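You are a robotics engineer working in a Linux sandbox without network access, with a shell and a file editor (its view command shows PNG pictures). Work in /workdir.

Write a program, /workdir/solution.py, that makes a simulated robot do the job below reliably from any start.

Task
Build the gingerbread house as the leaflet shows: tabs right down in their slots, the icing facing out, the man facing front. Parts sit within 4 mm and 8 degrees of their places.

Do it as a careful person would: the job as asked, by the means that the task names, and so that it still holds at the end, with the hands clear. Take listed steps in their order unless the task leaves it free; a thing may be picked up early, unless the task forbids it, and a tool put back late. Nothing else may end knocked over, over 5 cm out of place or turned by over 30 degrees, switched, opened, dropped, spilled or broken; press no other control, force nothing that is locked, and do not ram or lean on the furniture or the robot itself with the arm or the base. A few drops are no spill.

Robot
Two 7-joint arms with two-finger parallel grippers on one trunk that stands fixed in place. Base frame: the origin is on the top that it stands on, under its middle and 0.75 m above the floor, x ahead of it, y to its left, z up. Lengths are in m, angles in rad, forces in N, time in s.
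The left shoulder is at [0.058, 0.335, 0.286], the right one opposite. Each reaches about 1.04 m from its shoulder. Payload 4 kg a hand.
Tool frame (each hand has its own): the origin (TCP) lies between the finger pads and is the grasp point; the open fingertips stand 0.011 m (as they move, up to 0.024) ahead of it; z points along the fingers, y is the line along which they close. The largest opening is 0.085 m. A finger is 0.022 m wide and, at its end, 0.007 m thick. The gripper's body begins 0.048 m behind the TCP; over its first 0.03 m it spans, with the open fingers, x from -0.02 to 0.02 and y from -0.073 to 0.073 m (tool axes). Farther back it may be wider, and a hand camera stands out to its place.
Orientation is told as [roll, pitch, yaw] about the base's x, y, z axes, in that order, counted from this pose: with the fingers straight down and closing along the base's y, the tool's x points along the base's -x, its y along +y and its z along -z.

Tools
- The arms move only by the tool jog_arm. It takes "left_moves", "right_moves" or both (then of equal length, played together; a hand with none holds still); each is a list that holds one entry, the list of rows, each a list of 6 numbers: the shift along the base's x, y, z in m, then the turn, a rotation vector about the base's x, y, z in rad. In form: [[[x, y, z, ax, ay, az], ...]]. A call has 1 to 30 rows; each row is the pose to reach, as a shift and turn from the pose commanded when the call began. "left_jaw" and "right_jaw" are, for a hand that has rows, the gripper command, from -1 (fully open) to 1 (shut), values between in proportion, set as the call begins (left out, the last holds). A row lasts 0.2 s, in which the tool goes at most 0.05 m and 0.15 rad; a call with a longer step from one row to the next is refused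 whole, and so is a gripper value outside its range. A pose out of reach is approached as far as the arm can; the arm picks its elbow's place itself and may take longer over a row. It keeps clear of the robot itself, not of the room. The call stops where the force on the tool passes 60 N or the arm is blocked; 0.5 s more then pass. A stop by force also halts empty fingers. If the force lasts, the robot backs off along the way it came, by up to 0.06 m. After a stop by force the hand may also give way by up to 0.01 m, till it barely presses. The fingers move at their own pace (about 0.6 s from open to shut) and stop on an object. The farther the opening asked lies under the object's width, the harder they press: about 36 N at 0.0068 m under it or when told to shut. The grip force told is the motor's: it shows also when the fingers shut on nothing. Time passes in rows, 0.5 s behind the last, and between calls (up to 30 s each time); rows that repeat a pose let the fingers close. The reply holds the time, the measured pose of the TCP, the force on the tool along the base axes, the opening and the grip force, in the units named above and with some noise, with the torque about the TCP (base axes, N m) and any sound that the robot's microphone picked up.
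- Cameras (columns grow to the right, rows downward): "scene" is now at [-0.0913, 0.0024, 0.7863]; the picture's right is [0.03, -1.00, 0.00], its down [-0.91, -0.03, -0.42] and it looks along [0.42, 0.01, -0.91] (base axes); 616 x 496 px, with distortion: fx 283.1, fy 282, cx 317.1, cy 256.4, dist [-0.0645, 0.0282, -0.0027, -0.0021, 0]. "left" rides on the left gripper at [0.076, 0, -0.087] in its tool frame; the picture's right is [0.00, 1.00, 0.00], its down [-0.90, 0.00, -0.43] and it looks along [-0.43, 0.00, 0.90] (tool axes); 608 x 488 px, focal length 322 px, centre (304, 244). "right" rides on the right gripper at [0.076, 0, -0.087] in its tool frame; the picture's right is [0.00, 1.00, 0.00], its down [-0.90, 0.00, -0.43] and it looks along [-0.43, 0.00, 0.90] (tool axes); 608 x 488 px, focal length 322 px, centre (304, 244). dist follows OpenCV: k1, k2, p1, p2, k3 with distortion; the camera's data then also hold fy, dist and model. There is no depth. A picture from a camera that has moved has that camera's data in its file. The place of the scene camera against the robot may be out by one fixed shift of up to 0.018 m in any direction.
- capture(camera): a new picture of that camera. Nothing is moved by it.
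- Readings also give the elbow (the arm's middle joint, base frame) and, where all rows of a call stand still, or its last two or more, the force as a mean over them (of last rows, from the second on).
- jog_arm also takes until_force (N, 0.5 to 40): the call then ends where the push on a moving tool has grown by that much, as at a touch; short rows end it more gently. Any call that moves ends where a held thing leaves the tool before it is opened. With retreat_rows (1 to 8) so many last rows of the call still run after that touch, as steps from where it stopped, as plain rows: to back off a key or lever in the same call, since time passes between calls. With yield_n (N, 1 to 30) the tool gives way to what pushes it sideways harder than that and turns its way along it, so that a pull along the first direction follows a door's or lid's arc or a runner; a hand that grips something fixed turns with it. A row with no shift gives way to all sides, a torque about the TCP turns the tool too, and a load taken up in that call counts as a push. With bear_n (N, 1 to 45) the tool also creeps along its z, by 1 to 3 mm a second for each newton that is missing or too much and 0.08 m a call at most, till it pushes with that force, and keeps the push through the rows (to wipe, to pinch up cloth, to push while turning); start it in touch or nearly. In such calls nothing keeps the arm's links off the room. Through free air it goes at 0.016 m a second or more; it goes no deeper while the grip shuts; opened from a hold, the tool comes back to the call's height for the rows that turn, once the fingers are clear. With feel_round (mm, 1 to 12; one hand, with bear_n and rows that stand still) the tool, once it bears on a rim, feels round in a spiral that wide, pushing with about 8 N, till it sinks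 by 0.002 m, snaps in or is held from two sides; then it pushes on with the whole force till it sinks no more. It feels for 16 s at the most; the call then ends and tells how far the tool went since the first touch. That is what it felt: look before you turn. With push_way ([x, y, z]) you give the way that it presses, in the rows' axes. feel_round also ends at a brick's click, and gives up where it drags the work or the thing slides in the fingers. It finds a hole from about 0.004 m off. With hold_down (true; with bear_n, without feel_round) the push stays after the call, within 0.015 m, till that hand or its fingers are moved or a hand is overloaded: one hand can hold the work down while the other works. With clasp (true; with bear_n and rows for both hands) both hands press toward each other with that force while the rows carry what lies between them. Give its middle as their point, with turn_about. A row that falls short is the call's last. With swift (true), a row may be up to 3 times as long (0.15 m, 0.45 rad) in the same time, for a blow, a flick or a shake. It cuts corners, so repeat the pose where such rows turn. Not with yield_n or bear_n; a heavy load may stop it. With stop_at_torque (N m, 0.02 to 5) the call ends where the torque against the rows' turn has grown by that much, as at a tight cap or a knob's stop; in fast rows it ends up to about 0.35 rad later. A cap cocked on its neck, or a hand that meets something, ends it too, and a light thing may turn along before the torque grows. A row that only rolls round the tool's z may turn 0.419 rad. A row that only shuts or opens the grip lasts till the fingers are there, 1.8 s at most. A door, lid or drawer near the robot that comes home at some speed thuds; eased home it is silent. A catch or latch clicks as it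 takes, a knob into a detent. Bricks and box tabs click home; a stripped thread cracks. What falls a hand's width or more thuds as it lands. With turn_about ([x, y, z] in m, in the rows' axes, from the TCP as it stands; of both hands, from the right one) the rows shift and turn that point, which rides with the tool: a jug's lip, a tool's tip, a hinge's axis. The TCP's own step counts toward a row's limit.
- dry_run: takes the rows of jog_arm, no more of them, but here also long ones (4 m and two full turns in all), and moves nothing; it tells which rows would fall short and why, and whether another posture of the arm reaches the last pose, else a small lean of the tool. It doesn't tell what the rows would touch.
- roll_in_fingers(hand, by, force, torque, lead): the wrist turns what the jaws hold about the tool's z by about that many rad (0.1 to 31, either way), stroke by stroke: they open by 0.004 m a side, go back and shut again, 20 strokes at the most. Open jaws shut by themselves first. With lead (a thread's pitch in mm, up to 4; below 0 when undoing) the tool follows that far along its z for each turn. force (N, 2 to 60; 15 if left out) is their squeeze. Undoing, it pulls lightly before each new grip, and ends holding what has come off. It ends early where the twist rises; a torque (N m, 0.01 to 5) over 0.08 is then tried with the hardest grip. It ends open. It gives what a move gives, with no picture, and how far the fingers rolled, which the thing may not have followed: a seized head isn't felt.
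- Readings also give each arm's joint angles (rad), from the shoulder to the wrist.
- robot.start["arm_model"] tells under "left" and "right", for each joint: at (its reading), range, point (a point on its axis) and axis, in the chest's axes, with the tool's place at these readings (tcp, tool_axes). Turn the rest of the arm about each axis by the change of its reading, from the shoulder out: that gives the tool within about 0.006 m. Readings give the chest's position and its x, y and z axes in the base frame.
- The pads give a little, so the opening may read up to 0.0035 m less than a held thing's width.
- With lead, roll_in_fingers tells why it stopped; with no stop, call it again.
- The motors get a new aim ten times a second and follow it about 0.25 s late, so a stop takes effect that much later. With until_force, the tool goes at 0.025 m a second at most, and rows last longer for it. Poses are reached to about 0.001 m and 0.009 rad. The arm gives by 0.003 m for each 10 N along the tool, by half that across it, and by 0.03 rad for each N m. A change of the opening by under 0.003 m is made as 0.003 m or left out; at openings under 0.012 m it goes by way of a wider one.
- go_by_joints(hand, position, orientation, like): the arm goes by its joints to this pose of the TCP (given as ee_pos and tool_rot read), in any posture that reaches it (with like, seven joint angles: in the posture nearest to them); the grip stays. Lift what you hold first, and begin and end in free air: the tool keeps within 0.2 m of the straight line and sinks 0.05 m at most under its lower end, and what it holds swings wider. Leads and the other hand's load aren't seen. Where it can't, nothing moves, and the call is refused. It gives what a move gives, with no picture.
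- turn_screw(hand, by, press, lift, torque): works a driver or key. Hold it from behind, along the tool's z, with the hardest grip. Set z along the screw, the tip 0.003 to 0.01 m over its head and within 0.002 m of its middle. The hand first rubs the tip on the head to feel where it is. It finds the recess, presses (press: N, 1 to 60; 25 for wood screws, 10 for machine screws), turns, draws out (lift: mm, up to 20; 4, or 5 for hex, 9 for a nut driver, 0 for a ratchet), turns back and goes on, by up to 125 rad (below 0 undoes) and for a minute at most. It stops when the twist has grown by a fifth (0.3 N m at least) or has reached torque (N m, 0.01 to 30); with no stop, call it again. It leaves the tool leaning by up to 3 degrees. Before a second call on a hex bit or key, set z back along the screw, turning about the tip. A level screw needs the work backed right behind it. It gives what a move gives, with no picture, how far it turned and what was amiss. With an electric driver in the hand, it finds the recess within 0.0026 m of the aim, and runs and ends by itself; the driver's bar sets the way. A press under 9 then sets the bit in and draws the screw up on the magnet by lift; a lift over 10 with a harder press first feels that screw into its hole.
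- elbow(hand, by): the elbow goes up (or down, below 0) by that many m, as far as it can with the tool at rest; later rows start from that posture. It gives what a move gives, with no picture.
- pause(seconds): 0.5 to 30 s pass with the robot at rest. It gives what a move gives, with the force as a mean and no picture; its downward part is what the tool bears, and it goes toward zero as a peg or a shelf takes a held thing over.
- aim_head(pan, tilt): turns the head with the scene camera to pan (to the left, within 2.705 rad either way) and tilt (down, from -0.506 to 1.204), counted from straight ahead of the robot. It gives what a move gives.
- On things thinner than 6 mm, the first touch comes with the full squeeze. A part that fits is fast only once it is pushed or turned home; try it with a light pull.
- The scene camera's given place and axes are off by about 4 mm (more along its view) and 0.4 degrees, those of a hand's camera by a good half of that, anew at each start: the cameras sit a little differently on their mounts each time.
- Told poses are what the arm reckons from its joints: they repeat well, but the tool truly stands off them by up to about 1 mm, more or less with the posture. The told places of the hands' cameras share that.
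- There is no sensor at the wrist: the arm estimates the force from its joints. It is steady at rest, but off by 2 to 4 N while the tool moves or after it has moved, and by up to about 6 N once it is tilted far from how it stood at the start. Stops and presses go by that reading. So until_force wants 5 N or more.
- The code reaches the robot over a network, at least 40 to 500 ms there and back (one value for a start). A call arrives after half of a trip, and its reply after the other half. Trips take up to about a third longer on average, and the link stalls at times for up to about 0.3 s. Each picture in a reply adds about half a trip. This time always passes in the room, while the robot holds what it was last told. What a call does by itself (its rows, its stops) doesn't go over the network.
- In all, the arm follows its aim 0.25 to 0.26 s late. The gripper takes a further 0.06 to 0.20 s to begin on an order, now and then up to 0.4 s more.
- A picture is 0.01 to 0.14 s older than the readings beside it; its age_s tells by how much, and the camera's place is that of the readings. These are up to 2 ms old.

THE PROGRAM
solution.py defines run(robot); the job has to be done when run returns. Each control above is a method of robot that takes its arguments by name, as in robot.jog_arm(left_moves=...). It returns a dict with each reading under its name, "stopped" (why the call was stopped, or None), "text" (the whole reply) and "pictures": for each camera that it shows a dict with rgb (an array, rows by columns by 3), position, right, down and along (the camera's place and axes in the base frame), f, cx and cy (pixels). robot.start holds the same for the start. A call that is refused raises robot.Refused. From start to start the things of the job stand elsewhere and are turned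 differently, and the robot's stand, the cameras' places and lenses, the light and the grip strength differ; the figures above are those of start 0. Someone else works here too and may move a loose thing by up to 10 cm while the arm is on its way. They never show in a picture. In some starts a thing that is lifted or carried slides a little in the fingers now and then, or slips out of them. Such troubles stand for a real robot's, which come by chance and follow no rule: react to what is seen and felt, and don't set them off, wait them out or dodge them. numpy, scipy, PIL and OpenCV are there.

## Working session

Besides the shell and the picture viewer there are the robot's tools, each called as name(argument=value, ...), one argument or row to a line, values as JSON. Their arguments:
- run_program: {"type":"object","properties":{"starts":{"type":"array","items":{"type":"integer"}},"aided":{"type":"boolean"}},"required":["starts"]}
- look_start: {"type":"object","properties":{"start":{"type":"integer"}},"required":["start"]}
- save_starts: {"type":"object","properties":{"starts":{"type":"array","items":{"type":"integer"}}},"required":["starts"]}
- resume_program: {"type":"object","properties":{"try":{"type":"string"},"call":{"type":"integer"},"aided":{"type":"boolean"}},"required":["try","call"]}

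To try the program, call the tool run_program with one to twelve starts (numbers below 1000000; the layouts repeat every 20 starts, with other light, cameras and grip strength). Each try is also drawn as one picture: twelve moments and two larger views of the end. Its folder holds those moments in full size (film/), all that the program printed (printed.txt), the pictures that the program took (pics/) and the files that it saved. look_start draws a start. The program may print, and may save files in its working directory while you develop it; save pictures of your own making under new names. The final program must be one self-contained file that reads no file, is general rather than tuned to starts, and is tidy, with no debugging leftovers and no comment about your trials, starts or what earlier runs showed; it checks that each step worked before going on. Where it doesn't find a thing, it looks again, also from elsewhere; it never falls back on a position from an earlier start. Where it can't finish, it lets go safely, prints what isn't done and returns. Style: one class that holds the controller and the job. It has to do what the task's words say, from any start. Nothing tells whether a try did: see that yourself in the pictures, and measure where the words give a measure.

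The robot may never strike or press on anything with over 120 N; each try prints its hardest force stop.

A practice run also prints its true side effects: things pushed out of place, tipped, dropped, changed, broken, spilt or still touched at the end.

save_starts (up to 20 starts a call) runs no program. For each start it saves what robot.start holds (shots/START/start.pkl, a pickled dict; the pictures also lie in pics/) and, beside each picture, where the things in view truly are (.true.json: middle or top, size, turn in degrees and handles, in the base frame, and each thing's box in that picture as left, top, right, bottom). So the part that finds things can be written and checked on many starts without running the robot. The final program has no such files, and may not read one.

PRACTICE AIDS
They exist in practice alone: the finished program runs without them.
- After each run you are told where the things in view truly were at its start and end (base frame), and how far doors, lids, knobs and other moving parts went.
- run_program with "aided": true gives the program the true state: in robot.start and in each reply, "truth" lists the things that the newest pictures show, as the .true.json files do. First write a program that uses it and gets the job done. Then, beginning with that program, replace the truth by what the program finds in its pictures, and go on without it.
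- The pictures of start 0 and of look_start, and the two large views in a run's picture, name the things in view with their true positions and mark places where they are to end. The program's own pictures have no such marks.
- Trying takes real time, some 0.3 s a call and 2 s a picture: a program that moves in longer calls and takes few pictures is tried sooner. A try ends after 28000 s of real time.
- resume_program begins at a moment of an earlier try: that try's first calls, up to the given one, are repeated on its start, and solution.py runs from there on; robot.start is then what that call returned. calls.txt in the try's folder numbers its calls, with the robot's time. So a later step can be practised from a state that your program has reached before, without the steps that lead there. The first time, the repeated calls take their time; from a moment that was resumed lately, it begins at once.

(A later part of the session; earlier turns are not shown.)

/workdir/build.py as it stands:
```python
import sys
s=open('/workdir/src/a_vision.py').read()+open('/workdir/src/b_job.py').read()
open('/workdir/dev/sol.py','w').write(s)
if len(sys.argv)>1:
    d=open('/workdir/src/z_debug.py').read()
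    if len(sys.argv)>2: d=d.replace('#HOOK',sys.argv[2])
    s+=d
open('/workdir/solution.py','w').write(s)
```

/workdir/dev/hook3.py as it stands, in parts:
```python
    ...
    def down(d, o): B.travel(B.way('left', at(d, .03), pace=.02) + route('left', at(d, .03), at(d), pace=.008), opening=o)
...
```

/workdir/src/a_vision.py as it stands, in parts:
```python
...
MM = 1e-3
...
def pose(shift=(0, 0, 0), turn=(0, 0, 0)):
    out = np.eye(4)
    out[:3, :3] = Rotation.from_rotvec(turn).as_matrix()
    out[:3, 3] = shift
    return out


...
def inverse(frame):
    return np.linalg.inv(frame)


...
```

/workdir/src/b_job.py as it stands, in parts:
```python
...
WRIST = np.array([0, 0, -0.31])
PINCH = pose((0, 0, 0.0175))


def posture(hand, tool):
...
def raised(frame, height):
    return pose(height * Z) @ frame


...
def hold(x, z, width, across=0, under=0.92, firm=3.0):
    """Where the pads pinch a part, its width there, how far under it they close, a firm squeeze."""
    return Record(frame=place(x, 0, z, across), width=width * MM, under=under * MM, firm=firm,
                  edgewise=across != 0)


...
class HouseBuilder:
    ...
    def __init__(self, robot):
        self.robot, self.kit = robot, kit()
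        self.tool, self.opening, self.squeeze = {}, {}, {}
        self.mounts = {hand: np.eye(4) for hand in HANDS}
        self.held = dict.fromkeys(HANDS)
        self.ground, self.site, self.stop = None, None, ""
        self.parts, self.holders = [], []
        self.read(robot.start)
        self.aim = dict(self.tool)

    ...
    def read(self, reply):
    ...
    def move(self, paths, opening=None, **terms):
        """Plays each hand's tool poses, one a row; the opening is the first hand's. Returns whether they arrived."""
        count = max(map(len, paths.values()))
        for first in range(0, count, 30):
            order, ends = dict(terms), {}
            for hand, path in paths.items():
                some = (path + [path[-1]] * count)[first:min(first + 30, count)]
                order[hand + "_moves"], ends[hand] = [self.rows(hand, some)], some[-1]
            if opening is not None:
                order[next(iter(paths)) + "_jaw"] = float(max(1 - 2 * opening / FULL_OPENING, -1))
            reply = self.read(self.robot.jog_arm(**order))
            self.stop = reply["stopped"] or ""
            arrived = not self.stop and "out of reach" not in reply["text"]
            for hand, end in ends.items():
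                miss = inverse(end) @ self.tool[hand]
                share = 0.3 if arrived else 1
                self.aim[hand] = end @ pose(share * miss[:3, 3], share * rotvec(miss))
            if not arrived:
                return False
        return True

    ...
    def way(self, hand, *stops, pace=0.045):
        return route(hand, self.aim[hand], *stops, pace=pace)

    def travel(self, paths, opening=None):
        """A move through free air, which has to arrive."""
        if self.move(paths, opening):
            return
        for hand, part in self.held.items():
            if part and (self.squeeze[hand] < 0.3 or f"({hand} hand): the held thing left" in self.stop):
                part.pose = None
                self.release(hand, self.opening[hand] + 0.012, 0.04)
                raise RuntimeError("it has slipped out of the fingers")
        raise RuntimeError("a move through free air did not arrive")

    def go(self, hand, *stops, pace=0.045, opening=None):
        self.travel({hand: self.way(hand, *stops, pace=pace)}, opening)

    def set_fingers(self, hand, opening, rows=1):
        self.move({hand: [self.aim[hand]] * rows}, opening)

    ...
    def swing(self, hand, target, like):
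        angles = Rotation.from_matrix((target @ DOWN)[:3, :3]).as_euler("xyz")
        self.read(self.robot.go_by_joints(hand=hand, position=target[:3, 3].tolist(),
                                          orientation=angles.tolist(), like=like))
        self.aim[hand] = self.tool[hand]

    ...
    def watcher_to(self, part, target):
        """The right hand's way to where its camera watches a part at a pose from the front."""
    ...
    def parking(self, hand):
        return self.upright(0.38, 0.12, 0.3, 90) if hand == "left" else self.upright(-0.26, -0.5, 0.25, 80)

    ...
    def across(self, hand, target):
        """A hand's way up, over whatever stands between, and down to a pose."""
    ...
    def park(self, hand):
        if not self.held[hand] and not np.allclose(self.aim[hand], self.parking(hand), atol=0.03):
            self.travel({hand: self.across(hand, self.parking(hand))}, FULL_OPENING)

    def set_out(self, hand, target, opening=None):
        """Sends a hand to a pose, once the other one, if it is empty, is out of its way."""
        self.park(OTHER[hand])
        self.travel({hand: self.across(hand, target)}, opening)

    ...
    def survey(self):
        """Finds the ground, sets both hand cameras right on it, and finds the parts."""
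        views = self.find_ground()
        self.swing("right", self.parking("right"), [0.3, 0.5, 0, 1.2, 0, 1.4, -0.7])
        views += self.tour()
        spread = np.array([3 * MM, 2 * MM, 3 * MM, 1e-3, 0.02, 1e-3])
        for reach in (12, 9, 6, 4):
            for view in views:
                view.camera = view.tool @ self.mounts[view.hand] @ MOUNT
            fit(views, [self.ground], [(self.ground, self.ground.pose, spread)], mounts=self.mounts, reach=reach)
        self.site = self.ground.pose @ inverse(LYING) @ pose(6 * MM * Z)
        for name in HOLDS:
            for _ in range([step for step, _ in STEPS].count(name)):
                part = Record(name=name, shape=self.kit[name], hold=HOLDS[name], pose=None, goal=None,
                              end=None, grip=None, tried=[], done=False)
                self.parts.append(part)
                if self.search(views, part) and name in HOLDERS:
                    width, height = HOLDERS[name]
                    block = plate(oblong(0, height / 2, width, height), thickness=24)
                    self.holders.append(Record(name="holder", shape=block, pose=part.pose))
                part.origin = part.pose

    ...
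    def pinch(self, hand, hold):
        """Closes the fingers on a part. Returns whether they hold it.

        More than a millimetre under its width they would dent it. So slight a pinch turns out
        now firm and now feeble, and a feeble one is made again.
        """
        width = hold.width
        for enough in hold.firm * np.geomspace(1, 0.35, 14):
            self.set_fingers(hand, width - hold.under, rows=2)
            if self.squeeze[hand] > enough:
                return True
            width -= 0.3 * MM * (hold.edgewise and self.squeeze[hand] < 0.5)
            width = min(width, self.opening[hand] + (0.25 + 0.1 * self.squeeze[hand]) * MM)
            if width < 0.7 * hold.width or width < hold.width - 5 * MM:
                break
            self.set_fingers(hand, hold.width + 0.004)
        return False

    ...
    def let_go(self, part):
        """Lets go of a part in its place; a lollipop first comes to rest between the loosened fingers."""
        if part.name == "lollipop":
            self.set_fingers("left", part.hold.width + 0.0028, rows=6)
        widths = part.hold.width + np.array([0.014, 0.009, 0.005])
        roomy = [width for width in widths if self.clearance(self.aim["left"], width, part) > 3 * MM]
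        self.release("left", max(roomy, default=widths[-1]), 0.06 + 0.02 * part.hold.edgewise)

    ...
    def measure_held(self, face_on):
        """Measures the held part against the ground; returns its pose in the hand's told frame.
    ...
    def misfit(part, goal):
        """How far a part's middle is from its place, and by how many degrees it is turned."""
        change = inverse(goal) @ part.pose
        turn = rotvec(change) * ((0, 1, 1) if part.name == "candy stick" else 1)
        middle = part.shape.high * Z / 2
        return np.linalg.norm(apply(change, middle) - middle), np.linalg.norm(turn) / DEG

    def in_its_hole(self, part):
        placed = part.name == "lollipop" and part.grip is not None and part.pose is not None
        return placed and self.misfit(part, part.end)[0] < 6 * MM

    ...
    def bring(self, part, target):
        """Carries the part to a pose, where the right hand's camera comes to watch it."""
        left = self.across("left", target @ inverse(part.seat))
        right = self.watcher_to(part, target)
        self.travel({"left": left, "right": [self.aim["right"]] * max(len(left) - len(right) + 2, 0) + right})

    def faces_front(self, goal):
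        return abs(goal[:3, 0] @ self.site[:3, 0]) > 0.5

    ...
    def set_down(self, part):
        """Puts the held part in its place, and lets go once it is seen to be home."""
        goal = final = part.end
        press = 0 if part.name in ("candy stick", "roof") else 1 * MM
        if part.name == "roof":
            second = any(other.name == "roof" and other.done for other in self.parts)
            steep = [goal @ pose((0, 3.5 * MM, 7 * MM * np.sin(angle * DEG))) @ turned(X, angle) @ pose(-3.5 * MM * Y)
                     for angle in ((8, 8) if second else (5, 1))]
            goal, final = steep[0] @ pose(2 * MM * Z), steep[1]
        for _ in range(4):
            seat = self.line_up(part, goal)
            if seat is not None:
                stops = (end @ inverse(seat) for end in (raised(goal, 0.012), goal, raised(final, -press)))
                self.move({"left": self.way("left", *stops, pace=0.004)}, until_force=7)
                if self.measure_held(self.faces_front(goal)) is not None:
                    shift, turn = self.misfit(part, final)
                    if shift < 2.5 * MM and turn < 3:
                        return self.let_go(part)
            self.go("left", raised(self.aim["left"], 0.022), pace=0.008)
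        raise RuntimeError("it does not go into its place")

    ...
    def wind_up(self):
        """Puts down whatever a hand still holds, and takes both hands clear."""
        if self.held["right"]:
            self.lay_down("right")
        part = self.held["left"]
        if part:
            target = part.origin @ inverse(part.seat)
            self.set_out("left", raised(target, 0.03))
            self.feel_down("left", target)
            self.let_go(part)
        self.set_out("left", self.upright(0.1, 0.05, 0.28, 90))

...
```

```bash
cd /workdir && grep -h "GRIP lollipop" runs/023_start16[68]/detail.txt | cut -c1-200; echo; grep -h "GRIP lollipop" runs/02[0-3]_*/detail.txt | awk '{n=NF-3; split($NF,a,"/"); if (a[2]<0.6) f++; t++} END {print f, t}'; cat dev/grips.py; python3 dev/grips.py "023_*"
```

```text
GRIP lollipop left 9.9/0.6 9.9/0.2 9.9/0.0 9.9/0.1 9.9/0.1 9.9/0.1 9.9/0.0 9.9/0.0 9.9/0.0 9.9/0.0 9.9/0.1 9.9/0.0 9.9/0.1 9.9/0.0
GRIP lollipop left 9.9/0.1 9.9/0.1 9.9/0.1 9.9/0.1 9.9/0.0 9.9/0.1 9.9/0.0 9.9/0.1 9.9/0.1 9.9/0.1 9.9/0.1 9.9/0.2 9.9/0.0 9.9/0.1
GRIP lollipop left 9.9/0.1 9.9/0.1 9.9/0.0 9.9/0.2 9.9/0.1 9.9/0.1 9.9/0.1 9.9/0.0 9.9/0.0 9.9/0.1 9.9/0.0 9.9/0.1 9.9/0.0 9.9/0.1
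GRIP lollipop left 9.9/0.1 9.9/0.0 9.9/0.0 9.9/0.0 9.9/0.1 9.9/0.0 9.9/0.0 9.9/0.1 9.9/0.0 9.9/0.0 9.9/0.0 9.9/0.2 9.9/0.0 9.9/0.1
GRIP lollipop left 9.9/0.1 9.9/0.0 9.9/0.1 9.9/0.2 9.9/0.1 9.9/0.0 9.9/0.2 9.9/0.0 9.9/0.0 9.9/0.0 9.9/0.1 9.9/0.1 9.9/0.0 9.9/0.0
GRIP lollipop left 9.9/0.0 9.9/0.1 9.9/0.2 9.9/0.0 9.9/0.0 9.9/0.0 9.9/0.1 9.9/0.0 9.9/0.0 9.9/0.0 9.9/0.0 9.9/0.0 9.9/0.1 9.9/0.1
GRIP lollipop left 9.9/0.1 9.9/0.0 9.9/0.1 9.9/0.1 9.9/0.1 9.9/0.0 9.9/0.1 9.9/0.1 9.7/4.5
GRIP lollipop left 9.7/2.1
GRIP lollipop left 9.9/1.7 9.9/0.7 9.9/0.7 9.9/0.2 9.9/0.1 9.9/0.0 9.9/0.0 9.9/0.0 9.9/0.1 9.9/0.1 9.9/0.1 9.9/0.1 9.9/0.1 9.9/0.1
GRIP lollipop left 9.9/0.0 9.9/0.1 9.9/0.1 9.9/0.0 9.9/0.1 9.9/0.0 9.9/0.0 9.9/0.0 9.9/0.0 9.9/0.1 9.9/0.0 9.9/0.1 9.9/0.0 9.9/0.0
GRIP lollipop left 9.9/0.0 9.9/0.0 9.9/0.0 9.9/0.1 9.9/0.1 9.9/0.0 9.9/0.0 9.9/0.0 9.9/0.1 9.9/0.1 9.9/0.1 9.9/0.1 9.9/0.1 9.9/0.1
GRIP lollipop left 9.9/0.0 9.9/0.1 9.9/0.1 9.9/0.1 9.9/0.1 9.9/0.0 9.9/0.0 9.9/0.0 9.9/0.0 9.9/0.1 9.9/0.1 9.9/0.0 9.9/0.0 9.9/0.1
GRIP lollipop left 9.9/0.5 9.9/0.1 9.9/0.0 9.9/0.1 9.7/4.1
GRIP lollipop left 9.9/3.4
GRIP lollipop left 9.9/2.2
GRIP lollipop left 9.9/0.4 9.9/0.1 9.9/0.0 9.9/0.0 9.9/0.1 9.9/0.0 9.9/0.1 9.9/0.1 9.9/0.1 9.9/0.2 9.9/0.1 9.9/0.0 9.9/0.1 9.9/0.1
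GRIP lollipop left 9.9/0.1 9.9/0.1 9.9/0.1 9.9/0.1 9.9/0.0 9.9/0.1 9.9/0.1 9.9/0.0 9.9/0.0 9.9/0.0 9.9/0.0 9.9/0.1 9.9/0.2 9.9/0.1
GRIP lollipop left 9.9/0.0 9.9/0.0 9.9/0.0 9.9/0.1 9.9/0.1 9.9/0.0 9.9/0.0 9.9/0.0 9.9/0.1 9.9/0.1 9.9/0.1 9.9/0.0 9.9/0.0 9.9/0.1
GRIP lollipop left 9.9/0.0 9.9/0.0 9.9/0.1 9.9/0.1 9.9/0.1 9.9/0.0 9.9/0.0 9.9/0.0 9.9/0.1 9.9/0.0 9.9/0.0 9.9/0.0 9.9/0.0 9.9/0.0
GRIP lollipop left 9.9/0.1 9.9/0.1 9.9/0.0 9.9/0.0 9.9/0.0 9.9/0.1 9.9/0.1 9.9/0.0 9.9/0.1 9.9/0.2 9.9/0.0 9.9/0.1 9.9/0.0 9.9/0.0
GRIP lollipop left 9.9/0.0 9.9/0.0 9.9/0.1 9.9/0.1 9.9/0.1 9.9/0.0 9.9/0.1 9.9/0.1 9.9/0.0 9.9/0.0 9.9/0.1 9.9/0.1 9.9/0.0 9.9/0.2
GRIP lollipop left 9.9/2.1
GRIP lollipop left 9.9/1.3

39 340
import glob,sys,re,collections,numpy as np
first=collections.defaultdict(list); low=[]
for pat in sys.argv[1:]:
  for f in sorted(glob.glob(f'/workdir/runs/{pat}/detail.txt')):
    for l in open(f):
        m=re.match(r'GRIP (.*?) (left|right) (.*)',l)
        if not m or '/' not in l: continue
        t=[tuple(map(float,x.split('/'))) for x in m[3].split()]
        first[m[1],m[2]].append(t)
        if m[2]=='left' and (min(x[1] for x in t)<.5 or max(x[1] for x in t)>8) and m[1]!='candy stick': low.append((f.split('/')[3],m[1],m[3][:110]))
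for k,v in first.items():
    F=np.array([t[0][1] for t in v]); W=np.array([t[0][0] for t in v])
    print(k,len(v),'first F',np.percentile(F,[0,10,50,90,100]).round(1),'W',np.percentile(W,[0,10,50,90,100]).round(1),'tries max',max(map(len,v)),'final',np.percentile([t[-1][1] for t in v],[0,50,100]).round(1))
for x in low[:45]: print(*x)
print(len(low))
('window gable', 'left') 12 first F [0.2 0.6 2.2 3.9 5.4] W [7.6 7.7 8.  8.1 8.2] tries max 5 final [3.1 4.1 5.4]
('door gable', 'left') 12 first F [1.4 1.5 2.2 2.6 2.9] W [7.9 7.9 8.  8.1 8.2] tries max 6 final [3.5 4.9 5.4]
('wall', 'left') 24 first F [1.4 1.5 2.4 3.  3.5] W [7.6 7.7 8.  8.1 8.2] tries max 7 final [2.7 4.6 5.4]
('roof', 'left') 24 first F [0.  0.  3.  4.5 5.3] W [6.6 6.6 6.8 7.2 7.3] tries max 6 final [2.4 3.6 5.3]
('candy stick', 'left') 12 first F [3.9 5.4 6.  6.8 6.8] W [15.5 15.6 16.  16.1 16.1] tries max 1 final [3.9 6.  6.8]
('lollipop', 'left') 82 first F [ 0.   0.   1.4  2.9 19.6] W [ 9.2  9.7  9.9 10.1 10.1] tries max 14 final [ 0.   2.3 19.6]
('man', 'left') 12 first F [0.  0.  0.1 2.6 6.1] W [42.  42.2 43.2 44.9 44.9] tries max 9 final [1.6 2.2 6.1]
('fir', 'left') 22 first F [0.8 1.1 2.2 3.4 4.8] W [7.4 7.7 8.  8.1 8.2] tries max 6 final [ 2.6  4.8 24.9]
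023_start166 window gable 8.0/0.9 8.0/0.2 7.6/4.5
023_start166 door gable 8.0/2.1 8.0/1.1 8.0/0.6 8.0/0.0 7.6/4.6
023_start166 wall 8.0/1.8 8.0/1.0 8.0/0.5 8.0/0.1 8.0/0.0 7.6/4.4
023_start166 wall 8.0/2.7 8.0/1.2 8.0/0.6 8.0/0.3 8.0/0.0 7.6/4.7
023_start166 roof 7.1/0.4 6.9/2.4 6.9/3.7
023_start166 lollipop 9.9/0.6 9.9/0.2 9.9/0.0 9.9/0.1 9.9/0.1 9.9/0.1 9.9/0.0 9.9/0.0 9.9/0.0 9.9/0.0 9.9/0.1 9.9/0.0 9.9/0.1 9.9/0.
023_start166 lollipop 9.9/0.1 9.9/0.1 9.9/0.1 9.9/0.1 9.9/0.0 9.9/0.1 9.9/0.0 9.9/0.1 9.9/0.1 9.9/0.1 9.9/0.1 9.9/0.2 9.9/0.0 9.9/0.
023_start166 lollipop 9.9/0.1 9.9/0.1 9.9/0.0 9.9/0.2 9.9/0.1 9.9/0.1 9.9/0.1 9.9/0.0 9.9/0.0 9.9/0.1 9.9/0.0 9.9/0.1 9.9/0.0 9.9/0.
023_start166 lollipop 9.9/0.1 9.9/0.0 9.9/0.0 9.9/0.0 9.9/0.1 9.9/0.0 9.9/0.0 9.9/0.1 9.9/0.0 9.9/0.0 9.9/0.0 9.9/0.2 9.9/0.0 9.9/0.
023_start166 lollipop 9.9/0.1 9.9/0.0 9.9/0.1 9.9/0.2 9.9/0.1 9.9/0.0 9.9/0.2 9.9/0.0 9.9/0.0 9.9/0.0 9.9/0.1 9.9/0.1 9.9/0.0 9.9/0.
023_start166 lollipop 9.9/0.0 9.9/0.1 9.9/0.2 9.9/0.0 9.9/0.0 9.9/0.0 9.9/0.1 9.9/0.0 9.9/0.0 9.9/0.0 9.9/0.0 9.9/0.0 9.9/0.1 9.9/0.
023_start166 lollipop 9.9/0.1 9.9/0.0 9.9/0.1 9.9/0.1 9.9/0.1 9.9/0.0 9.9/0.1 9.9/0.1 9.7/4.5
023_start166 lollipop 9.9/1.7 9.9/0.7 9.9/0.7 9.9/0.2 9.9/0.1 9.9/0.0 9.9/0.0 9.9/0.0 9.9/0.1 9.9/0.1 9.9/0.1 9.9/0.1 9.9/0.1 9.9/0.
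023_start166 lollipop 9.9/0.0 9.9/0.1 9.9/0.1 9.9/0.0 9.9/0.1 9.9/0.0 9.9/0.0 9.9/0.0 9.9/0.0 9.9/0.1 9.9/0.0 9.9/0.1 9.9/0.0 9.9/0.
023_start166 lollipop 9.9/0.0 9.9/0.0 9.9/0.0 9.9/0.1 9.9/0.1 9.9/0.0 9.9/0.0 9.9/0.0 9.9/0.1 9.9/0.1 9.9/0.1 9.9/0.1 9.9/0.1 9.9/0.
023_start166 lollipop 9.9/0.0 9.9/0.1 9.9/0.1 9.9/0.1 9.9/0.1 9.9/0.0 9.9/0.0 9.9/0.0 9.9/0.0 9.9/0.1 9.9/0.1 9.9/0.0 9.9/0.0 9.9/0.
023_start166 lollipop 9.9/0.5 9.9/0.1 9.9/0.0 9.9/0.1 9.7/4.1
023_start166 fir 8.0/1.8 8.0/0.9 8.0/0.2 8.0/0.1 8.0/0.0 7.6/4.0
023_start167 door gable 8.1/2.1 8.1/0.7 8.1/0.2 8.1/0.0 7.6/5.2
023_start167 wall 8.1/2.2 8.1/1.2 8.1/1.3 8.1/0.2 8.1/0.0 7.6/4.6
023_start167 wall 7.6/2.5 8.1/1.5 8.1/0.8 8.1/0.8 8.1/0.3 7.6/5.4
023_start167 roof 6.7/0.3 6.7/2.8 6.7/4.1
023_start167 lollipop 10.0/0.4 10.0/0.8 10.0/0.0 10.0/0.0 10.0/0.1 10.0/0.1 10.0/0.0 9.7/4.9
023_start167 fir 8.1/0.8 8.1/0.1 7.6/5.8
023_start168 door gable 7.9/2.2 7.9/0.9 7.9/0.7 7.9/0.3 7.9/0.0 7.7/5.1
023_start168 wall 7.9/1.5 7.9/1.3 7.9/0.7 7.9/0.0 7.9/0.0 7.9/0.0 7.7/4.4
023_start168 wall 7.9/2.9 7.9/1.1 7.9/0.7 7.9/0.3 7.9/0.1 7.9/0.2 7.7/4.6
023_start168 roof 7.3/0.1 6.8/2.3 6.8/3.2
023_start168 lollipop 9.9/0.4 9.9/0.1 9.9/0.0 9.9/0.0 9.9/0.1 9.9/0.0 9.9/0.1 9.9/0.1 9.9/0.1 9.9/0.2 9.9/0.1 9.9/0.0 9.9/0.1 9.9/0.
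023_start168 lollipop 9.9/0.1 9.9/0.1 9.9/0.1 9.9/0.1 9.9/0.0 9.9/0.1 9.9/0.1 9.9/0.0 9.9/0.0 9.9/0.0 9.9/0.0 9.9/0.1 9.9/0.2 9.9/0.
023_start168 lollipop 9.9/0.0 9.9/0.0 9.9/0.0 9.9/0.1 9.9/0.1 9.9/0.0 9.9/0.0 9.9/0.0 9.9/0.1 9.9/0.1 9.9/0.1 9.9/0.0 9.9/0.0 9.9/0.
023_start168 lollipop 9.9/0.0 9.9/0.0 9.9/0.1 9.9/0.1 9.9/0.1 9.9/0.0 9.9/0.0 9.9/0.0 9.9/0.1 9.9/0.0 9.9/0.0 9.9/0.0 9.9/0.0 9.9/0.
023_start168 lollipop 9.9/0.1 9.9/0.1 9.9/0.0 9.9/0.0 9.9/0.0 9.9/0.1 9.9/0.1 9.9/0.0 9.9/0.1 9.9/0.2 9.9/0.0 9.9/0.1 9.9/0.0 9.9/0.
023_start168 lollipop 9.9/0.0 9.9/0.0 9.9/0.1 9.9/0.1 9.9/0.1 9.9/0.0 9.9/0.1 9.9/0.1 9.9/0.0 9.9/0.0 9.9/0.1 9.9/0.1 9.9/0.0 9.9/0.
023_start168 man 42.9/0.0 42.5/1.8 42.5/0.7 42.9/0.7 42.5/1.6
023_start168 fir 7.9/2.0 7.9/0.7 7.9/0.7 7.9/0.0 7.7/5.0
023_start169 window gable 7.9/0.6 7.9/0.0 7.7/3.9
023_start169 door gable 7.9/1.4 7.9/0.1 7.9/0.2 7.7/3.7
023_start169 wall 7.9/1.4 7.9/0.6 7.9/0.1 7.7/3.6
023_start169 wall 7.9/1.8 7.9/0.6 7.9/0.0 7.7/3.5
023_start169 lollipop 9.9/1.4 9.9/0.9 9.9/0.3 9.9/0.0 9.7/3.8
023_start169 lollipop 9.9/0.9 9.9/0.1 9.7/3.3
023_start169 fir 7.9/0.9 7.9/0.2 7.9/0.0 7.7/3.0
023_start170 window gable 8.2/0.9 8.2/0.5 8.2/0.0 7.4/4.3
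023_start170 door gable 8.2/2.5 8.2/1.3 8.2/0.3 8.2/0.4 8.2/0.0 7.4/5.0
106
```

```bash
cd /workdir && grep -E "^(379|38[7-9]|39[0-9]|40[0-9]|41[0-3]) " runs/021_start148/detail.txt | grep jR | sed -E 's/F \[[^]]*\]//; s/out of reach, approached as far as the arm can//' | cut -c1-260; echo; grep -h -E "jog [0-9]+ r \[-2[56][0-9.]+ +-(499|500)" runs/023_*/detail.txt | sed -E 's/.*jR//' | sort | uniq -c | sort -rn | head; grep -h -E "jog [0-9]+ r \[-2[56][0-9.]+ +-(499|500)" runs/022_*/detail.txt | sed -E 's/.*jR//' | sort | uniq -c | sort -rn | head -30
```

```text
379 616.5 jog 17 r [122.  -56.5 167.5]  w 0.0853 0.1  right hand : row 15 (row 15: joint 4, 6 at its end (1 is at the shoulder); short by 0.012 m and 0.052 rad) jL [-0.4  0.6 -0.5  1.   0.3  1.6  0.7] jR [ 0.7  1.3 -0.1  0.   0.1  2.  -0. ]
387 629.3 jog 16 r [-260.6 -500.4  250.1]  w 0.0853 0.1  jL [-0.4  0.6 -0.5  1.   0.3  1.6  0.7] jR [ 0.2  0.7  0.9  1.2 -0.5  1.5 -0.3]
389 635.2 jog 12 l [-194.6 -164.5  100.1]  w 0.0533 0.0  jL [ 0.9  1.1 -0.5  0.6  0.3  1.6 -0.4] jR [ 0.2  0.7  0.9  1.2 -0.5  1.5 -0.3]
394 645.6 jog 19 l [-193.5  -77.9  102.7]  w 0.0432 1.7  jL [ 0.8  0.9 -0.7  1.3  0.7  1.3  0.7] jR [ 0.3  0.9  0.6  1.  -0.6  2.  -0.4]
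397 650.2 jog 18 l [-35.5 -80.9  70. ]  w 0.0432 2.4  jL [ 0.5  0.9 -0.5  1.3  0.4  1.2 -0.2] jR [ 0.3  0.9  0.5  0.9 -0.8  1.9 -0.8]
407 659.9 jog 10 r [-259.7 -499.2  249.4]  w 0.0853 0.1  jL [ 0.5  0.9 -0.5  1.2  0.3  1.4 -0.2] jR [ 0.1  0.6  0.8  1.2 -0.4  1.5 -0.4]
408 663.7 jog 16 l [-278.5 -151.5  121.6]  w 0.0179 0.0  jL [ 0.9  1.  -0.8  0.9  0.6  1.4  0.9] jR [ 0.1  0.6  0.8  1.2 -0.4  1.5 -0.4]
413 670.3 jog 14 l [-280.2 -149.3  196.3]  w 0.0075 5.2  left hand : row 4 (row 4: the arm would meet the other arm; short by 0.025 m and 0.0 rad) jL [ 0.9  1.  -0.8  0.7  0.6  1.6  0.9] jR [ 0.1  0.6  0.8  1.2 -0.4  1.5 -0.4]

     75  [-0.1  0.6  0.4  1.2 -0.2  1.4 -0.5]
     35  [-0.1  0.6  0.3  1.2 -0.2  1.4 -0.5]
      8  [-0.   0.7  0.4  1.1 -0.3  1.5 -0.6]
      7  [-0.   0.7  0.4  1.1 -0.2  1.5 -0.6]
      3  [-0.1  0.6  0.3  1.2 -0.2  1.4 -0.6]
      3  [-0.   0.6  0.5  1.2 -0.3  1.4 -0.5]
      1 677 989.5 jog 9 r [-260.7 -500.   250. ] F [-1.5, 1.7, 1.0] w 0.0851 0.0 
      1 558 888.8 jog 9 r [-259.1 -499.9  250.3] F [-0.5, -0.2, 0.9] w 0.0851 0.1 
      1 537 785.2 jog 9 r [-260.4 -500.9  249.9] F [-1.8, -1.2, -0.4] w 0.0851 0.1 
      1 432 644.8 jog 9 r [-260.5 -500.3  250.5] F [-1.3, 0.8, -0.5] w 0.085 0.0 
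     10  [-0.1  0.6  0.3  1.2 -0.2  1.4 -0.5]
      4  [-0.5  0.6 -0.3  1.2  0.2  1.4 -0.8]
      4  [-0.4  0.6 -0.2  1.2  0.1  1.4 -0.7]
      4  [-0.3  0.6  0.   1.2 -0.   1.4 -0.7]
      4  [-0.1  0.6  0.4  1.2 -0.2  1.4 -0.5]
      4  [-0.1  0.6  0.3  1.2 -0.2  1.4 -0.6]
      3  [-0.4  0.6 -0.2  1.2  0.1  1.4 -0.8]
      3  [-0.4  0.6 -0.1  1.2  0.1  1.4 -0.7]
      3  [-0.2  0.6  0.1  1.2 -0.1  1.4 -0.6]
      2  [-0.7  0.7 -0.8  1.1  0.5  1.5 -1. ]
      2  [-0.2  0.6  0.3  1.2 -0.1  1.4 -0.6]
      2  [ 0.   0.6  0.6  1.2 -0.3  1.4 -0.4]
      1 98 288.7 jog 9 r [-260.4 -500.6  250. ] F [-0.4, 0.2, 0.7] w 0.0851 0.1 
      1 808 2050.5 jog 9 r [-258.9 -499.3  250.1] F [0.6, 0.0, -0.3] w 0.0847 0.0 
      1 784 1990.4 jog 9 r [-260.3 -500.3  250.3] F [0.6, 0.4, 0.2] w 0.0847 0.0 
      1 684 1729.5 jog 9 r [-260.4 -500.5  250.2] F [-0.7, -1.0, 0.9] w 0.0851 0.0 
      1 67 193.3 jog 9 r [-260.2 -500.3  250.5] F [2.1, 0.0, -0.6] w 0.0852 0.1 
      1 660 1669.5 jog 9 r [-260.  -500.6  250.3] F [0.1, -0.9, -0.1] w 0.0851 0.1 
      1 616 1603.2 jog 9 r [-260.5 -500.2  250. ] F [1.5, 1.0, 1.2] w 0.0852 0.1 
      1 59 153.8 jog 9 r [-260.  -500.1  250.5] F [0.3, 0.8, 1.2] w 0.0852 0.0 
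      1 587 1528.6 jog 9 r [-260.2 -500.   250.2] F [-0.2, 1.9, -0.6] w 0.0852 0.1 
      1 582 1477.9 jog 9 r [-259.1 -499.2  249.6] F [-0.1, -0.9, 1.1] w 0.0851 0.0 
      1 55 131.5 jog 9 r [-259.6 -499.9  250.3] F [-2.0, 0.0, 0.3] w 0.0853 0.0 
      1 53 140.7 jog 9 r [-260.1 -500.5  250. ] F [0.5, 1.7, 2.1] w 0.0851 0.1 
      1 52 151.5 jog 9 r [-260.4 -500.4  250.4] F [-0.9, 0.7, 0.7] w 0.0852 0.2 
      1 508 1315.3 jog 9 r [-260.4 -500.2  250.3] F [2.3, 1.3, 1.1] w 0.0848 0.1 
      1 445 1040.1 jog 7 r [-260.3 -500.   250.3] F [1.6, 0.2, -0.3] w 0.0848 0.1 
      1 436 1021.2 jog 9 r [-260.8 -500.   250.2] F [1.5, 0.9, -1.0] w 0.0848 0.0 
      1 433 1103.2 jog 9 r [-260.3 -500.2  250.2] F [-0.4, 1.5, 1.2] w 0.0848 0.1 
      1 429 1056.2 jog 9 r [-260.3 -500.   250.1] F [0.2, -1.7, 1.0] w 0.0852 0.0 
```

```bash
cd /workdir && cp src/b_job.py dev/b_job_023.py && python3 - <<'E'
p='src/b_job.py'; s=open(p).read()
def rep(a,b):
    global s
    assert s.count(a)==1,(s.count(a),a); s=s.replace(a,b)
rep('''PINCH = pose((0, 0, 0.0175))
''','''PINCH = pose((0, 0, 0.0175))
ELBOW_IN, ELBOW_OUT = [0.3, 0.5, 0, 1.2, 0, 1.4, -0.7], [-0.5, 0.6, -0.3, 1.2, 0.2, 1.4, -0.8]
''')
rep('self.ground, self.site, self.stop = None, None, ""','self.ground, self.site, self.told = None, None, ""')
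rep('''            self.stop = reply["stopped"] or ""
            arrived = not self.stop and "out of reach" not in reply["text"]
''','''            self.told = f"{reply['stopped']} {reply['text']}"
            arrived = not reply["stopped"] and "out of reach" not in self.told
''')
rep('''the held thing left" in self.stop):''','''the held thing left" in self.told):''')
rep('''                raise RuntimeError("it has slipped out of the fingers")
''','''                raise RuntimeError("it has slipped out of the fingers")
        if "meet the other arm" in self.told and not self.held["right"]:
            if self.move({"right": self.across("right", self.parking("right"))}):
                self.swing("right", self.parking("right"), ELBOW_OUT)
''')
rep('self.swing("right", self.parking("right"), [0.3, 0.5, 0, 1.2, 0, 1.4, -0.7])','self.swing("right", self.parking("right"), ELBOW_IN)')
rep('''        width = hold.width
        for enough in hold.firm * np.geomspace(1, 0.35, 14):
            self.set_fingers(hand, width - hold.under, rows=2)
            if self.squeeze[hand] > enough:
                return True
            width -= 0.3 * MM * (hold.edgewise and self.squeeze[hand] < 0.5)
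''','''        width = hold.width
        for attempt, enough in enumerate(hold.firm * np.geomspace(1, 0.35, 14)):
            self.set_fingers(hand, width - hold.under, rows=2)
            if self.squeeze[hand] > enough:
                return True
            if self.squeeze[hand] < 0.5:
                width -= 0.3 * MM if hold.edgewise else 0.02 * MM * (attempt > 3)
''')
rep('''        left = self.across("left", target @ inverse(part.seat))
        right = self.watcher_to(part, target)
''','''        tool = target @ inverse(part.seat)
        if np.linalg.norm((tool - self.aim["left"])[:2, 3]) < 0.025:
            left = self.way("left", tool, pace=0.01)
        else:
            self.park("right")
            left = self.across("left", tool)
        right = self.watcher_to(part, target)
''')
rep('''                if self.measure_held(self.faces_front(goal)) is not None:
                    shift, turn = self.misfit(part, final)
                    if shift < 2.5 * MM and turn < 3:
                        return self.let_go(part)
''','''                if self.measure_held(self.faces_front(goal)) is not None and self.is_home(part, final):
                    return self.let_go(part)
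''')
rep('''    def in_its_hole(self, part):''','''    def is_home(self, part, goal):
        """Whether a held part is right down. Held by its edges it is harder to measure, but a miss leaves it high."""
        shift, turn = self.misfit(part, goal)
        low = part.hold.edgewise and part.pose[2, 3] < goal[2, 3]
        return shift < (5 if low else 2.5) * MM and turn < 3

    def in_its_hole(self, part):''')
rep('''            target = part.origin @ inverse(part.seat)
            self.set_out("left", raised(target, 0.03))
''','''            target = (part.end if part.origin is None else part.origin) @ inverse(part.seat)
            self.park("right")
            self.move({"left": self.across("left", raised(target, 0.03))})
''')
open(p,'w').write(s)
E
cat dev/hook7.py; echo; cat dev/hook6.py; sed -n 1,285p src/a_vision.py
```

```text
def exp():
    B = _B; B.survey(); B.drop_rate = {'*': 1}
    def pick(k):
        name, goal = STEPS[k]
        part = min([p for p in B.parts if p.name == name and p.goal is None], key=lambda p: B.effort(p, B.site @ goal)); part.goal = goal
        return part
    part = pick(int(B.luck.integers(4, 6))); B.tag = 'roof'; note('===== roof'); B.drops[id(part)] = 1
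    for attempt in range(7):
        try:
            if not B.held['left']: B.take(part)
            B.line_up(part, raised(part.end, .01))
            if B.drops[id(part)]: continue
            print('roof recovered'); break
        except (RuntimeError, B.robot.Refused) as trouble: print('roof:', trouble)
    B.wind_up()
    for k in (7, 8):
        part = pick(k)
        if not B.install(part): print('Not done: lollipop', k); B.wind_up()
_B.build = exp

_B.drop_rate = {'*': .17, 'lollipop': .3}
def inst(part, real=_B.install):
    ok = real(part)
    if not ok and part.name in TWO_FACED + ('man',): _B.wind_up(); return True
    return ok
_B.install = inst
"""Builds the gingerbread house: the left arm sets the parts, the right hand's camera watches.

Every part is known by its outline and its icing. It is found by matching that drawing against
colour maps of the pictures, and then measured by fitting the drawing's edges to them.
"""
from itertools import product
from types import SimpleNamespace as Record

import cv2
import numpy as np
from scipy.spatial.transform import Rotation

MM = 1e-3
DEG = np.pi / 180
X, Y, Z = np.eye(3)
GINGER, PALE, GREEN, YELLOW, RED, CREASE = range(6)


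# ---------------------------------------------------------------- poses (4 x 4 matrices)

def pose(shift=(0, 0, 0), turn=(0, 0, 0)):
    out = np.eye(4)
    out[:3, :3] = Rotation.from_rotvec(turn).as_matrix()
    out[:3, 3] = shift
    return out


def turned(axis, degrees):
    return pose(turn=axis * degrees * DEG)


def about(point, turn):
    return pose(point) @ turn @ pose(-point)


def inverse(frame):
    return np.linalg.inv(frame)


def apply(frame, points):
    return np.asarray(points) @ frame[:3, :3].T + frame[:3, 3]


def rotvec(frame):
    return Rotation.from_matrix(frame[:3, :3]).as_rotvec()


def unit(vectors):
    return vectors / np.maximum(np.linalg.norm(vectors, axis=-1, keepdims=True), 1e-12)


def lattice(shifts, turns):
    """All poses made of one of the shifts and one of the turns."""
    out = np.tile(np.array(turns), (len(shifts), 1, 1, 1))
    out[:, :, :3, 3] += np.asarray(shifts)[:, None]
    return out.reshape(-1, 4, 4)


def grid(*axes):
    return np.stack(np.meshgrid(*axes, indexing="ij"), -1).reshape(-1, len(axes))


def span(reach, step):
    return np.arange(-round(reach / step), round(reach / step) + 1) * step


# ---------------------------------------------------------------- drawings of the parts
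# A part's frame: x to the right and z up as seen from its iced side, which faces -y.
# The origin is the middle of its lower end. Drawings are in mm.

def arc(x, z, radius, first=0, last=360, pieces=16):
    angles = np.linspace(first, last, pieces + 1) * DEG
    return [(x + radius * np.cos(a), z + radius * np.sin(a)) for a in angles]


def oblong(x, z, width, height):
    corners = [(-1, -1), (1, -1), (1, 1), (-1, 1), (-1, -1)]
    return [(x + a * width / 2, z + b * height / 2) for a, b in corners]


def mirrored(half):
    return list(half) + [(-x, z) for x, z in reversed(half) if x] + [half[0]]


def trace(line, y, step):
    """Points along a line of the drawing, clear of its corners, with tangents and normals."""
    points, tangents = [], []
    line = np.array([(x, y, z) for x, z in line], float)
    for a, b in zip(line, line[1:]):
        length = np.linalg.norm(b - a)
        inner = max(length - 2, 0)
        count = int(inner / step) + 1
        places = (length - inner) / 2 + inner * (np.arange(count) + 0.5) / count
        points.append(a + np.outer(places / length, b - a))
        tangents.append(np.tile((b - a) / length, (count, 1)))
    tangents = np.vstack(tangents)
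    return np.vstack(points) * MM, tangents, np.cross(tangents, -Y)


def table(*columns):
    count = len(columns[0])
    return np.hstack([np.broadcast_to(c, (count, 3 if np.ndim(c) else 1)) for c in columns])


def mark(points, tangents, face, ink, radius=0.0):
    """Edge rows: point, tangent (ink to its left), shown face, hidden face, slant, radius, ink."""
    return table(points, tangents, face, -face, 0.25 if face.any() else -1, radius * MM, ink)


def rim(points, tangents, one, other, ink):
    """Edge rows of a ridge between two faces; it is an outline where just one of them shows."""
    side = np.sign((np.cross(tangents, one) * other).sum(-1, keepdims=True))
    return np.vstack([table(points, tangents * side, one, other, 0, 0, ink),
                      table(points, -tangents * side, other, one, 0, 0, ink)])


def distance_map(outline):
    """Signed distance to an outline, on a half millimetre grid that starts at the given corner."""
    corner = np.min(outline, 0) - 40
    size = ((np.max(outline, 0) + 40 - corner) * 2).astype(int)
    inside = np.zeros(size[::-1], np.uint8)
    cv2.fillPoly(inside, [np.round((outline - corner) * 32).astype(np.int32)], 1, shift=4)
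    distance = cv2.distanceTransform(1 - inside, cv2.DIST_L2, 5)
    distance -= cv2.distanceTransform(inside, cv2.DIST_L2, 5)
    return corner * MM, distance * MM / 2


def plate(outline, icing=(), sweets=(), slots=(), thickness=8.0, ink=GINGER, piping=PALE,
          step=2.0, inset=2.0):
    """A flat part. Its probes are rows of: a point on an ink, one beside it, the face, the ink."""
    half, outline = thickness / 2, np.array(outline, float)
    edges, probes = [], []
    for side in (-1, 1):
        points, tangents, normals = trace(outline, side * half, step)
        edges.append(rim(points, tangents, side * Y, normals, ink))
    sides = np.cross(unit(np.insert(np.diff(outline, axis=0), 1, 0, axis=1)), -Y)
    for (x, z), before, after in zip(outline, np.roll(sides, 1, 0), sides):
        if np.cross(before, after)[1] < -0.3:
            edges.append(rim(np.array([(x, y, z) for y in (-2, 0, 2)]) * MM, Y, before, after, ink))
    points, _, normals = trace(outline, 0, 3 * step)
    probes.append(table(points - inset * MM * normals, points + (4 + inset) * MM * normals, 0 * Y, ink))
    for line in icing:
        points, tangents, _ = trace(line, -half - 0.3, 1.5 * step)
        edges += [mark(points, side * tangents, -Y, piping, 1.4) for side in (-1, 1)]
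        points, _, normals = trace(line, -half - 0.5, 4 * step)
        probes += [table(points, points + side * 5 * MM * normals, -Y, piping) for side in (-1, 1)]
    for x, z, radius, proud, colour in sweets:
        points, tangents, normals = trace(arc(x, z, radius, pieces=12), -half - proud / 2, step)
        edges.append(mark(points, tangents, -Y, colour))
        points, normals = points[::2], normals[::2] * MM
        probes.append(table(points - 0.7 * radius * normals, points + 4 * normals, -Y, colour))
    for line in slots:
        edges.append(mark(*trace(line[::-1], -half, step / 2)[:2], -Y, ink))
    corner, distance = distance_map(outline)
    low, high = (np.insert(f(outline, 0), 1, y) * MM for f, y in ((np.min, -half), (np.max, half)))
    return Record(edges=np.vstack(edges), probes=np.vstack(probes), ink=ink, outline=outline * MM,
                  corner=corner, distance=distance, low=low, high=high, middle=(low + high) / 2)


def iced_on_both_faces(shape):
    half_turn = (-1, -1, 1)
    edges, probes = (rows[rows[:, -1] != shape.ink] for rows in (shape.edges, shape.probes))
    shape.edges = np.vstack([shape.edges, edges * (half_turn * 4 + (1, 1, 1))])
    shape.probes = np.vstack([shape.probes, probes * (half_turn * 3 + (1,))])
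    return shape


def lollipop():
    shape = plate(arc(0, 59.8, 14, pieces=20), thickness=10, ink=YELLOW)
    around = np.array([(x, 0, z) for x, z in arc(0, 0, 1, pieces=60)])
    band = [rim(((a + b) * 7 + grid((0,), span(3.5, 0.7), (59.8,))) * MM, Y, a, b, YELLOW)
            for a, b in zip(around, around[1:])]
    points, tangents, normals = trace([(0, 1), (0, 45)], 0, 1.5)
    rod = [mark(points, side * tangents, 0 * Y, PALE, 2.4) for side in (-1, 1)]
    beside = [table(points, points + side * 6 * MM * normals, 0 * Y, PALE)[::6] for side in (-1, 1)]
    shape.edges = np.vstack([shape.edges[shape.edges[:, 4] == 0]] + band + rod)
    shape.probes = np.vstack([shape.probes] + beside)
    shape.low[2] = 0
    return shape


def candy_stick():
    shape = plate(oblong(0, 8, 140, 16), thickness=16, ink=RED)
    points, tangents, _ = trace([(-70, 8), (70, 8)], 0, 1.0)
    edges = [mark(points[::step], side * tangents[::step], 0 * Y, ink, 8)
             for side in (-1, 1) for ink, step in ((RED, 2), (PALE, 6))]
    around = np.array([(0, y, z) for y, z in arc(0, 0, 1, pieces=48)[1:]])
    for side in (-1, 1):
        stripes_end, cap = ((around * 8 + (side * x, 0, 8)) * MM for x in (68.5, 70))
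        edges.append(table(stripes_end, side * np.cross(around, X), around, 0 * Y, 0.3, 0, RED))
        edges.append(rim(cap, np.cross(around, X), around, side * X, PALE))
    core = grid(np.linspace(-68, 68, 35), (-3, 3), (11,))
    probes = [table(core * MM, core * (1, 5, 1) * MM, 0 * Y, RED)]
    for side, inset in product((-1, 1), range(0, 20, 2)):
        ring = around[inset // 2 % 6::6]
        on, beyond = ((ring * 7.5 + (side * x, 0, 8)) * MM for x in (68 - inset, 70 + inset))
        probes.append(table(on, beyond, ring, RED))
    shape.edges, shape.probes = np.vstack(edges), np.vstack(probes)
    return shape


def kit():
    gable = mirrored([(29.6, 0), (29.6, 9.6), (54.5, 9.6), (54.5, 39.5), (73.3, 55), (68.5, 60.5),
                      (61.7, 54.7), (13, 112.7), (13, 126.5), (8.7, 126.5), (8.7, 115)])
    trim = [(48, 13), (48, 61.5), (0, 110), (-48, 61.5), (-48, 13)]
    doorway = [(16, 12)] + arc(0, 39, 16, 0, 180, 8) + [(-16, 12)]
    scallops = [arc(x, z, 12, 180, 360, 5)[:5 if x == 60 else 6]
                for x in range(-60, 61, 24) for z in (23, 45, 67)]
    tiles = [(-60, 67, GREEN), (-12, 67, RED), (36, 67, YELLOW),
             (-36, 45, YELLOW), (12, 45, GREEN), (60, 45, RED),
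             (-60, 23, RED), (-12, 23, YELLOW), (36, 23, GREEN)]
    fir = mirrored([(8.7, 0), (8.7, 9.6), (11.3, 9.6), (11.3, 18.3), (25.3, 18.3), (13, 40.5),
                    (19.5, 40.5), (7.5, 60.5), (12.5, 60.5), (0, 84)])
    garland = [(-19, 21.2), (19, 21.2), (-10, 33.2), (12, 42.4), (-6.5, 52.7), (5.5, 63.4), (0, 73.2)]
    slots = [oblong(0, v, 60.8, 8.8) for v in (-28, 72)]
    slots += [oblong(u, 22, 8.8, 50.8) for u in (-51, 51)]
    slots += [oblong(u, v, 18.8, 8.8) for u, v in ((-92, -68), (92, -68), (-36, -78))]
    slots += [arc(u, 30, 2.7, pieces=40) for u in (-103, 103)]
    border = [[(-105, v), (105, v)] for v in (-95, 95)] + [[(u, -80), (u, 80)] for u in (-120, 120)]
    return {
        "ground": plate(mirrored([(115, -100), (125, -90), (125, 90), (115, 100)]), border,
                        [(u, v, 7, 2, PALE) for u, v in ((12, -46), (16, -63), (12, -80))],
                        slots, thickness=12, step=4.0, inset=13),
        "door gable": plate(gable, [trim, doorway], [(0, 78.5, 7.3, 3, RED)]),
        "window gable": plate(gable, [trim, arc(0, 53.5, 18.7), [(-17, 53.5), (17, 53.5)],
                                      [(0, 36.5), (0, 70.5)]]),
        "roof": plate(oblong(0, 37.3, 149.4, 74.2), scallops,
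                      [(x, z, 5.3, 3, colour) for x, z, colour in tiles], thickness=7, step=3.0),
        "wall": plate(mirrored([(24.6, 0), (24.6, 9.6), (44.8, 9.6), (44.8, 61.2)]),
                      [oblong(0, 34.3, 30, 26), [(-14, 34.3), (14, 34.3)], [(0, 22), (0, 46)]],
                      [(x, 34.3, 5.2, 3, GREEN) for x in (-31, 31)]),
        "fir": iced_on_both_faces(plate(fir, [garland], piping=GREEN, step=1.5)),
        "man": plate(mirrored([(8.7, 0), (8.7, 9.6), (17, 9.6), (17, 17), (10.7, 33),
                               (10.7, 40), (21.5, 40), (21.5, 49)] + arc(0, 63.5, 11.3, -60, 75, 5)),
                     [arc(0, 63.5, 6, 210, 330, 3)],
                     [(0, z, 2.8, 2, RED) for z in (33, 43)], step=1.5),
        "lollipop": lollipop(),
        "candy stick": candy_stick(),
    }


def skeleton(shape):
    """Points spread over the middle plane of a part's bounding box."""
    low, high = shape.low, shape.high
    return grid(np.linspace(low[0], high[0], 7), (0,), np.linspace(low[2], high[2], 5))


def distance_to(shape, points):
    """How far points, given in a part's frame, lie outside it (below 0: inside)."""
    cell = ((points[..., ::2] - shape.corner) * 2 / MM).round().astype(int)
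    rows, columns = shape.distance.shape
    flat = shape.distance[cell[..., 1].clip(0, rows - 1), cell[..., 0].clip(0, columns - 1)]
    deep = np.abs(points[..., 1]) - shape.high[1]
    return np.where((flat > 0) & (deep > 0), np.hypot(flat, deep), np.maximum(flat, deep))


# ---------------------------------------------------------------- the hand

FULL_OPENING = 0.085
DOWN = np.diag([-1.0, 1.0, -1.0, 1.0])
MOUNT = pose((0.0757, 0, -0.0874)) @ turned(Y, -25.47) @ turned(Z, 90)


def fingertip(opening):
    """How far the fingertips stand ahead of the TCP."""
    return 0.0245 - 0.0135 * (opening / FULL_OPENING) ** 2


def hand_boxes(opening):
    """Points of boxes that cover a hand, in its tool frame: first the fingers', last the wrist's."""
    gap, tip = opening / 2 / MM, fingertip(opening) / MM
    finger = [(11, gap, gap + 7, tip - 38, tip), (11, gap, gap + 14, tip - 40, tip - 5),
              (15, gap, gap + 31, tip - 54, tip - 38), (20, gap * 0.8, 55 + gap / 2, -55, tip - 54)]
    boxes = [((-x, x), (side * y0, side * y1), (z0, z1))
             for x, y0, y1, z0, z1 in finger for side in (-1, 1)]
    boxes += [((-20, 20), (-72, 72), (-85, -48)), ((-40, 40), (-43, 43), (-200, -70)),
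              ((-58, -38), (-18, 18), (-125, -78)), ((40, 102), (-20, 20), (-125, -72)),
              ((40, 90), (-48, 48), (-175, -148)), ((-48, 48), (-48, 48), (-340, -200))]
    return [grid(*[np.linspace(a, b, 2 + int(abs(b - a) / 9)) for a, b in box]) * MM
            for box in boxes]


# ---------------------------------------------------------------- pictures

def ramp(values, none, full):
```

```bash
cd /workdir && python3 build.py debug "$(sed '2,$s/^/    /' dev/hook6.py)" && python3 -c "import ast;ast.parse(open('solution.py').read())" && tail -n 16 solution.py | head -10
```

```text
        return out
def run(robot):
    global _B
    _B = Debug(Spy(robot)); _B.log = []; _B.fits = []; _B.tag = ''; _B.hunts = []; _B.drops = {}; _B.drop_rate = {}; _B.luck = np.random.default_rng(int(robot.start['pictures']['scene']['rgb'].sum()))
    _B.drop_rate = {'*': .17, 'lollipop': .3}
    def inst(part, real=_B.install):
        ok = real(part)
        if not ok and part.name in TWO_FACED + ('man',): _B.wind_up(); return True
        return ok
    _B.install = inst
```

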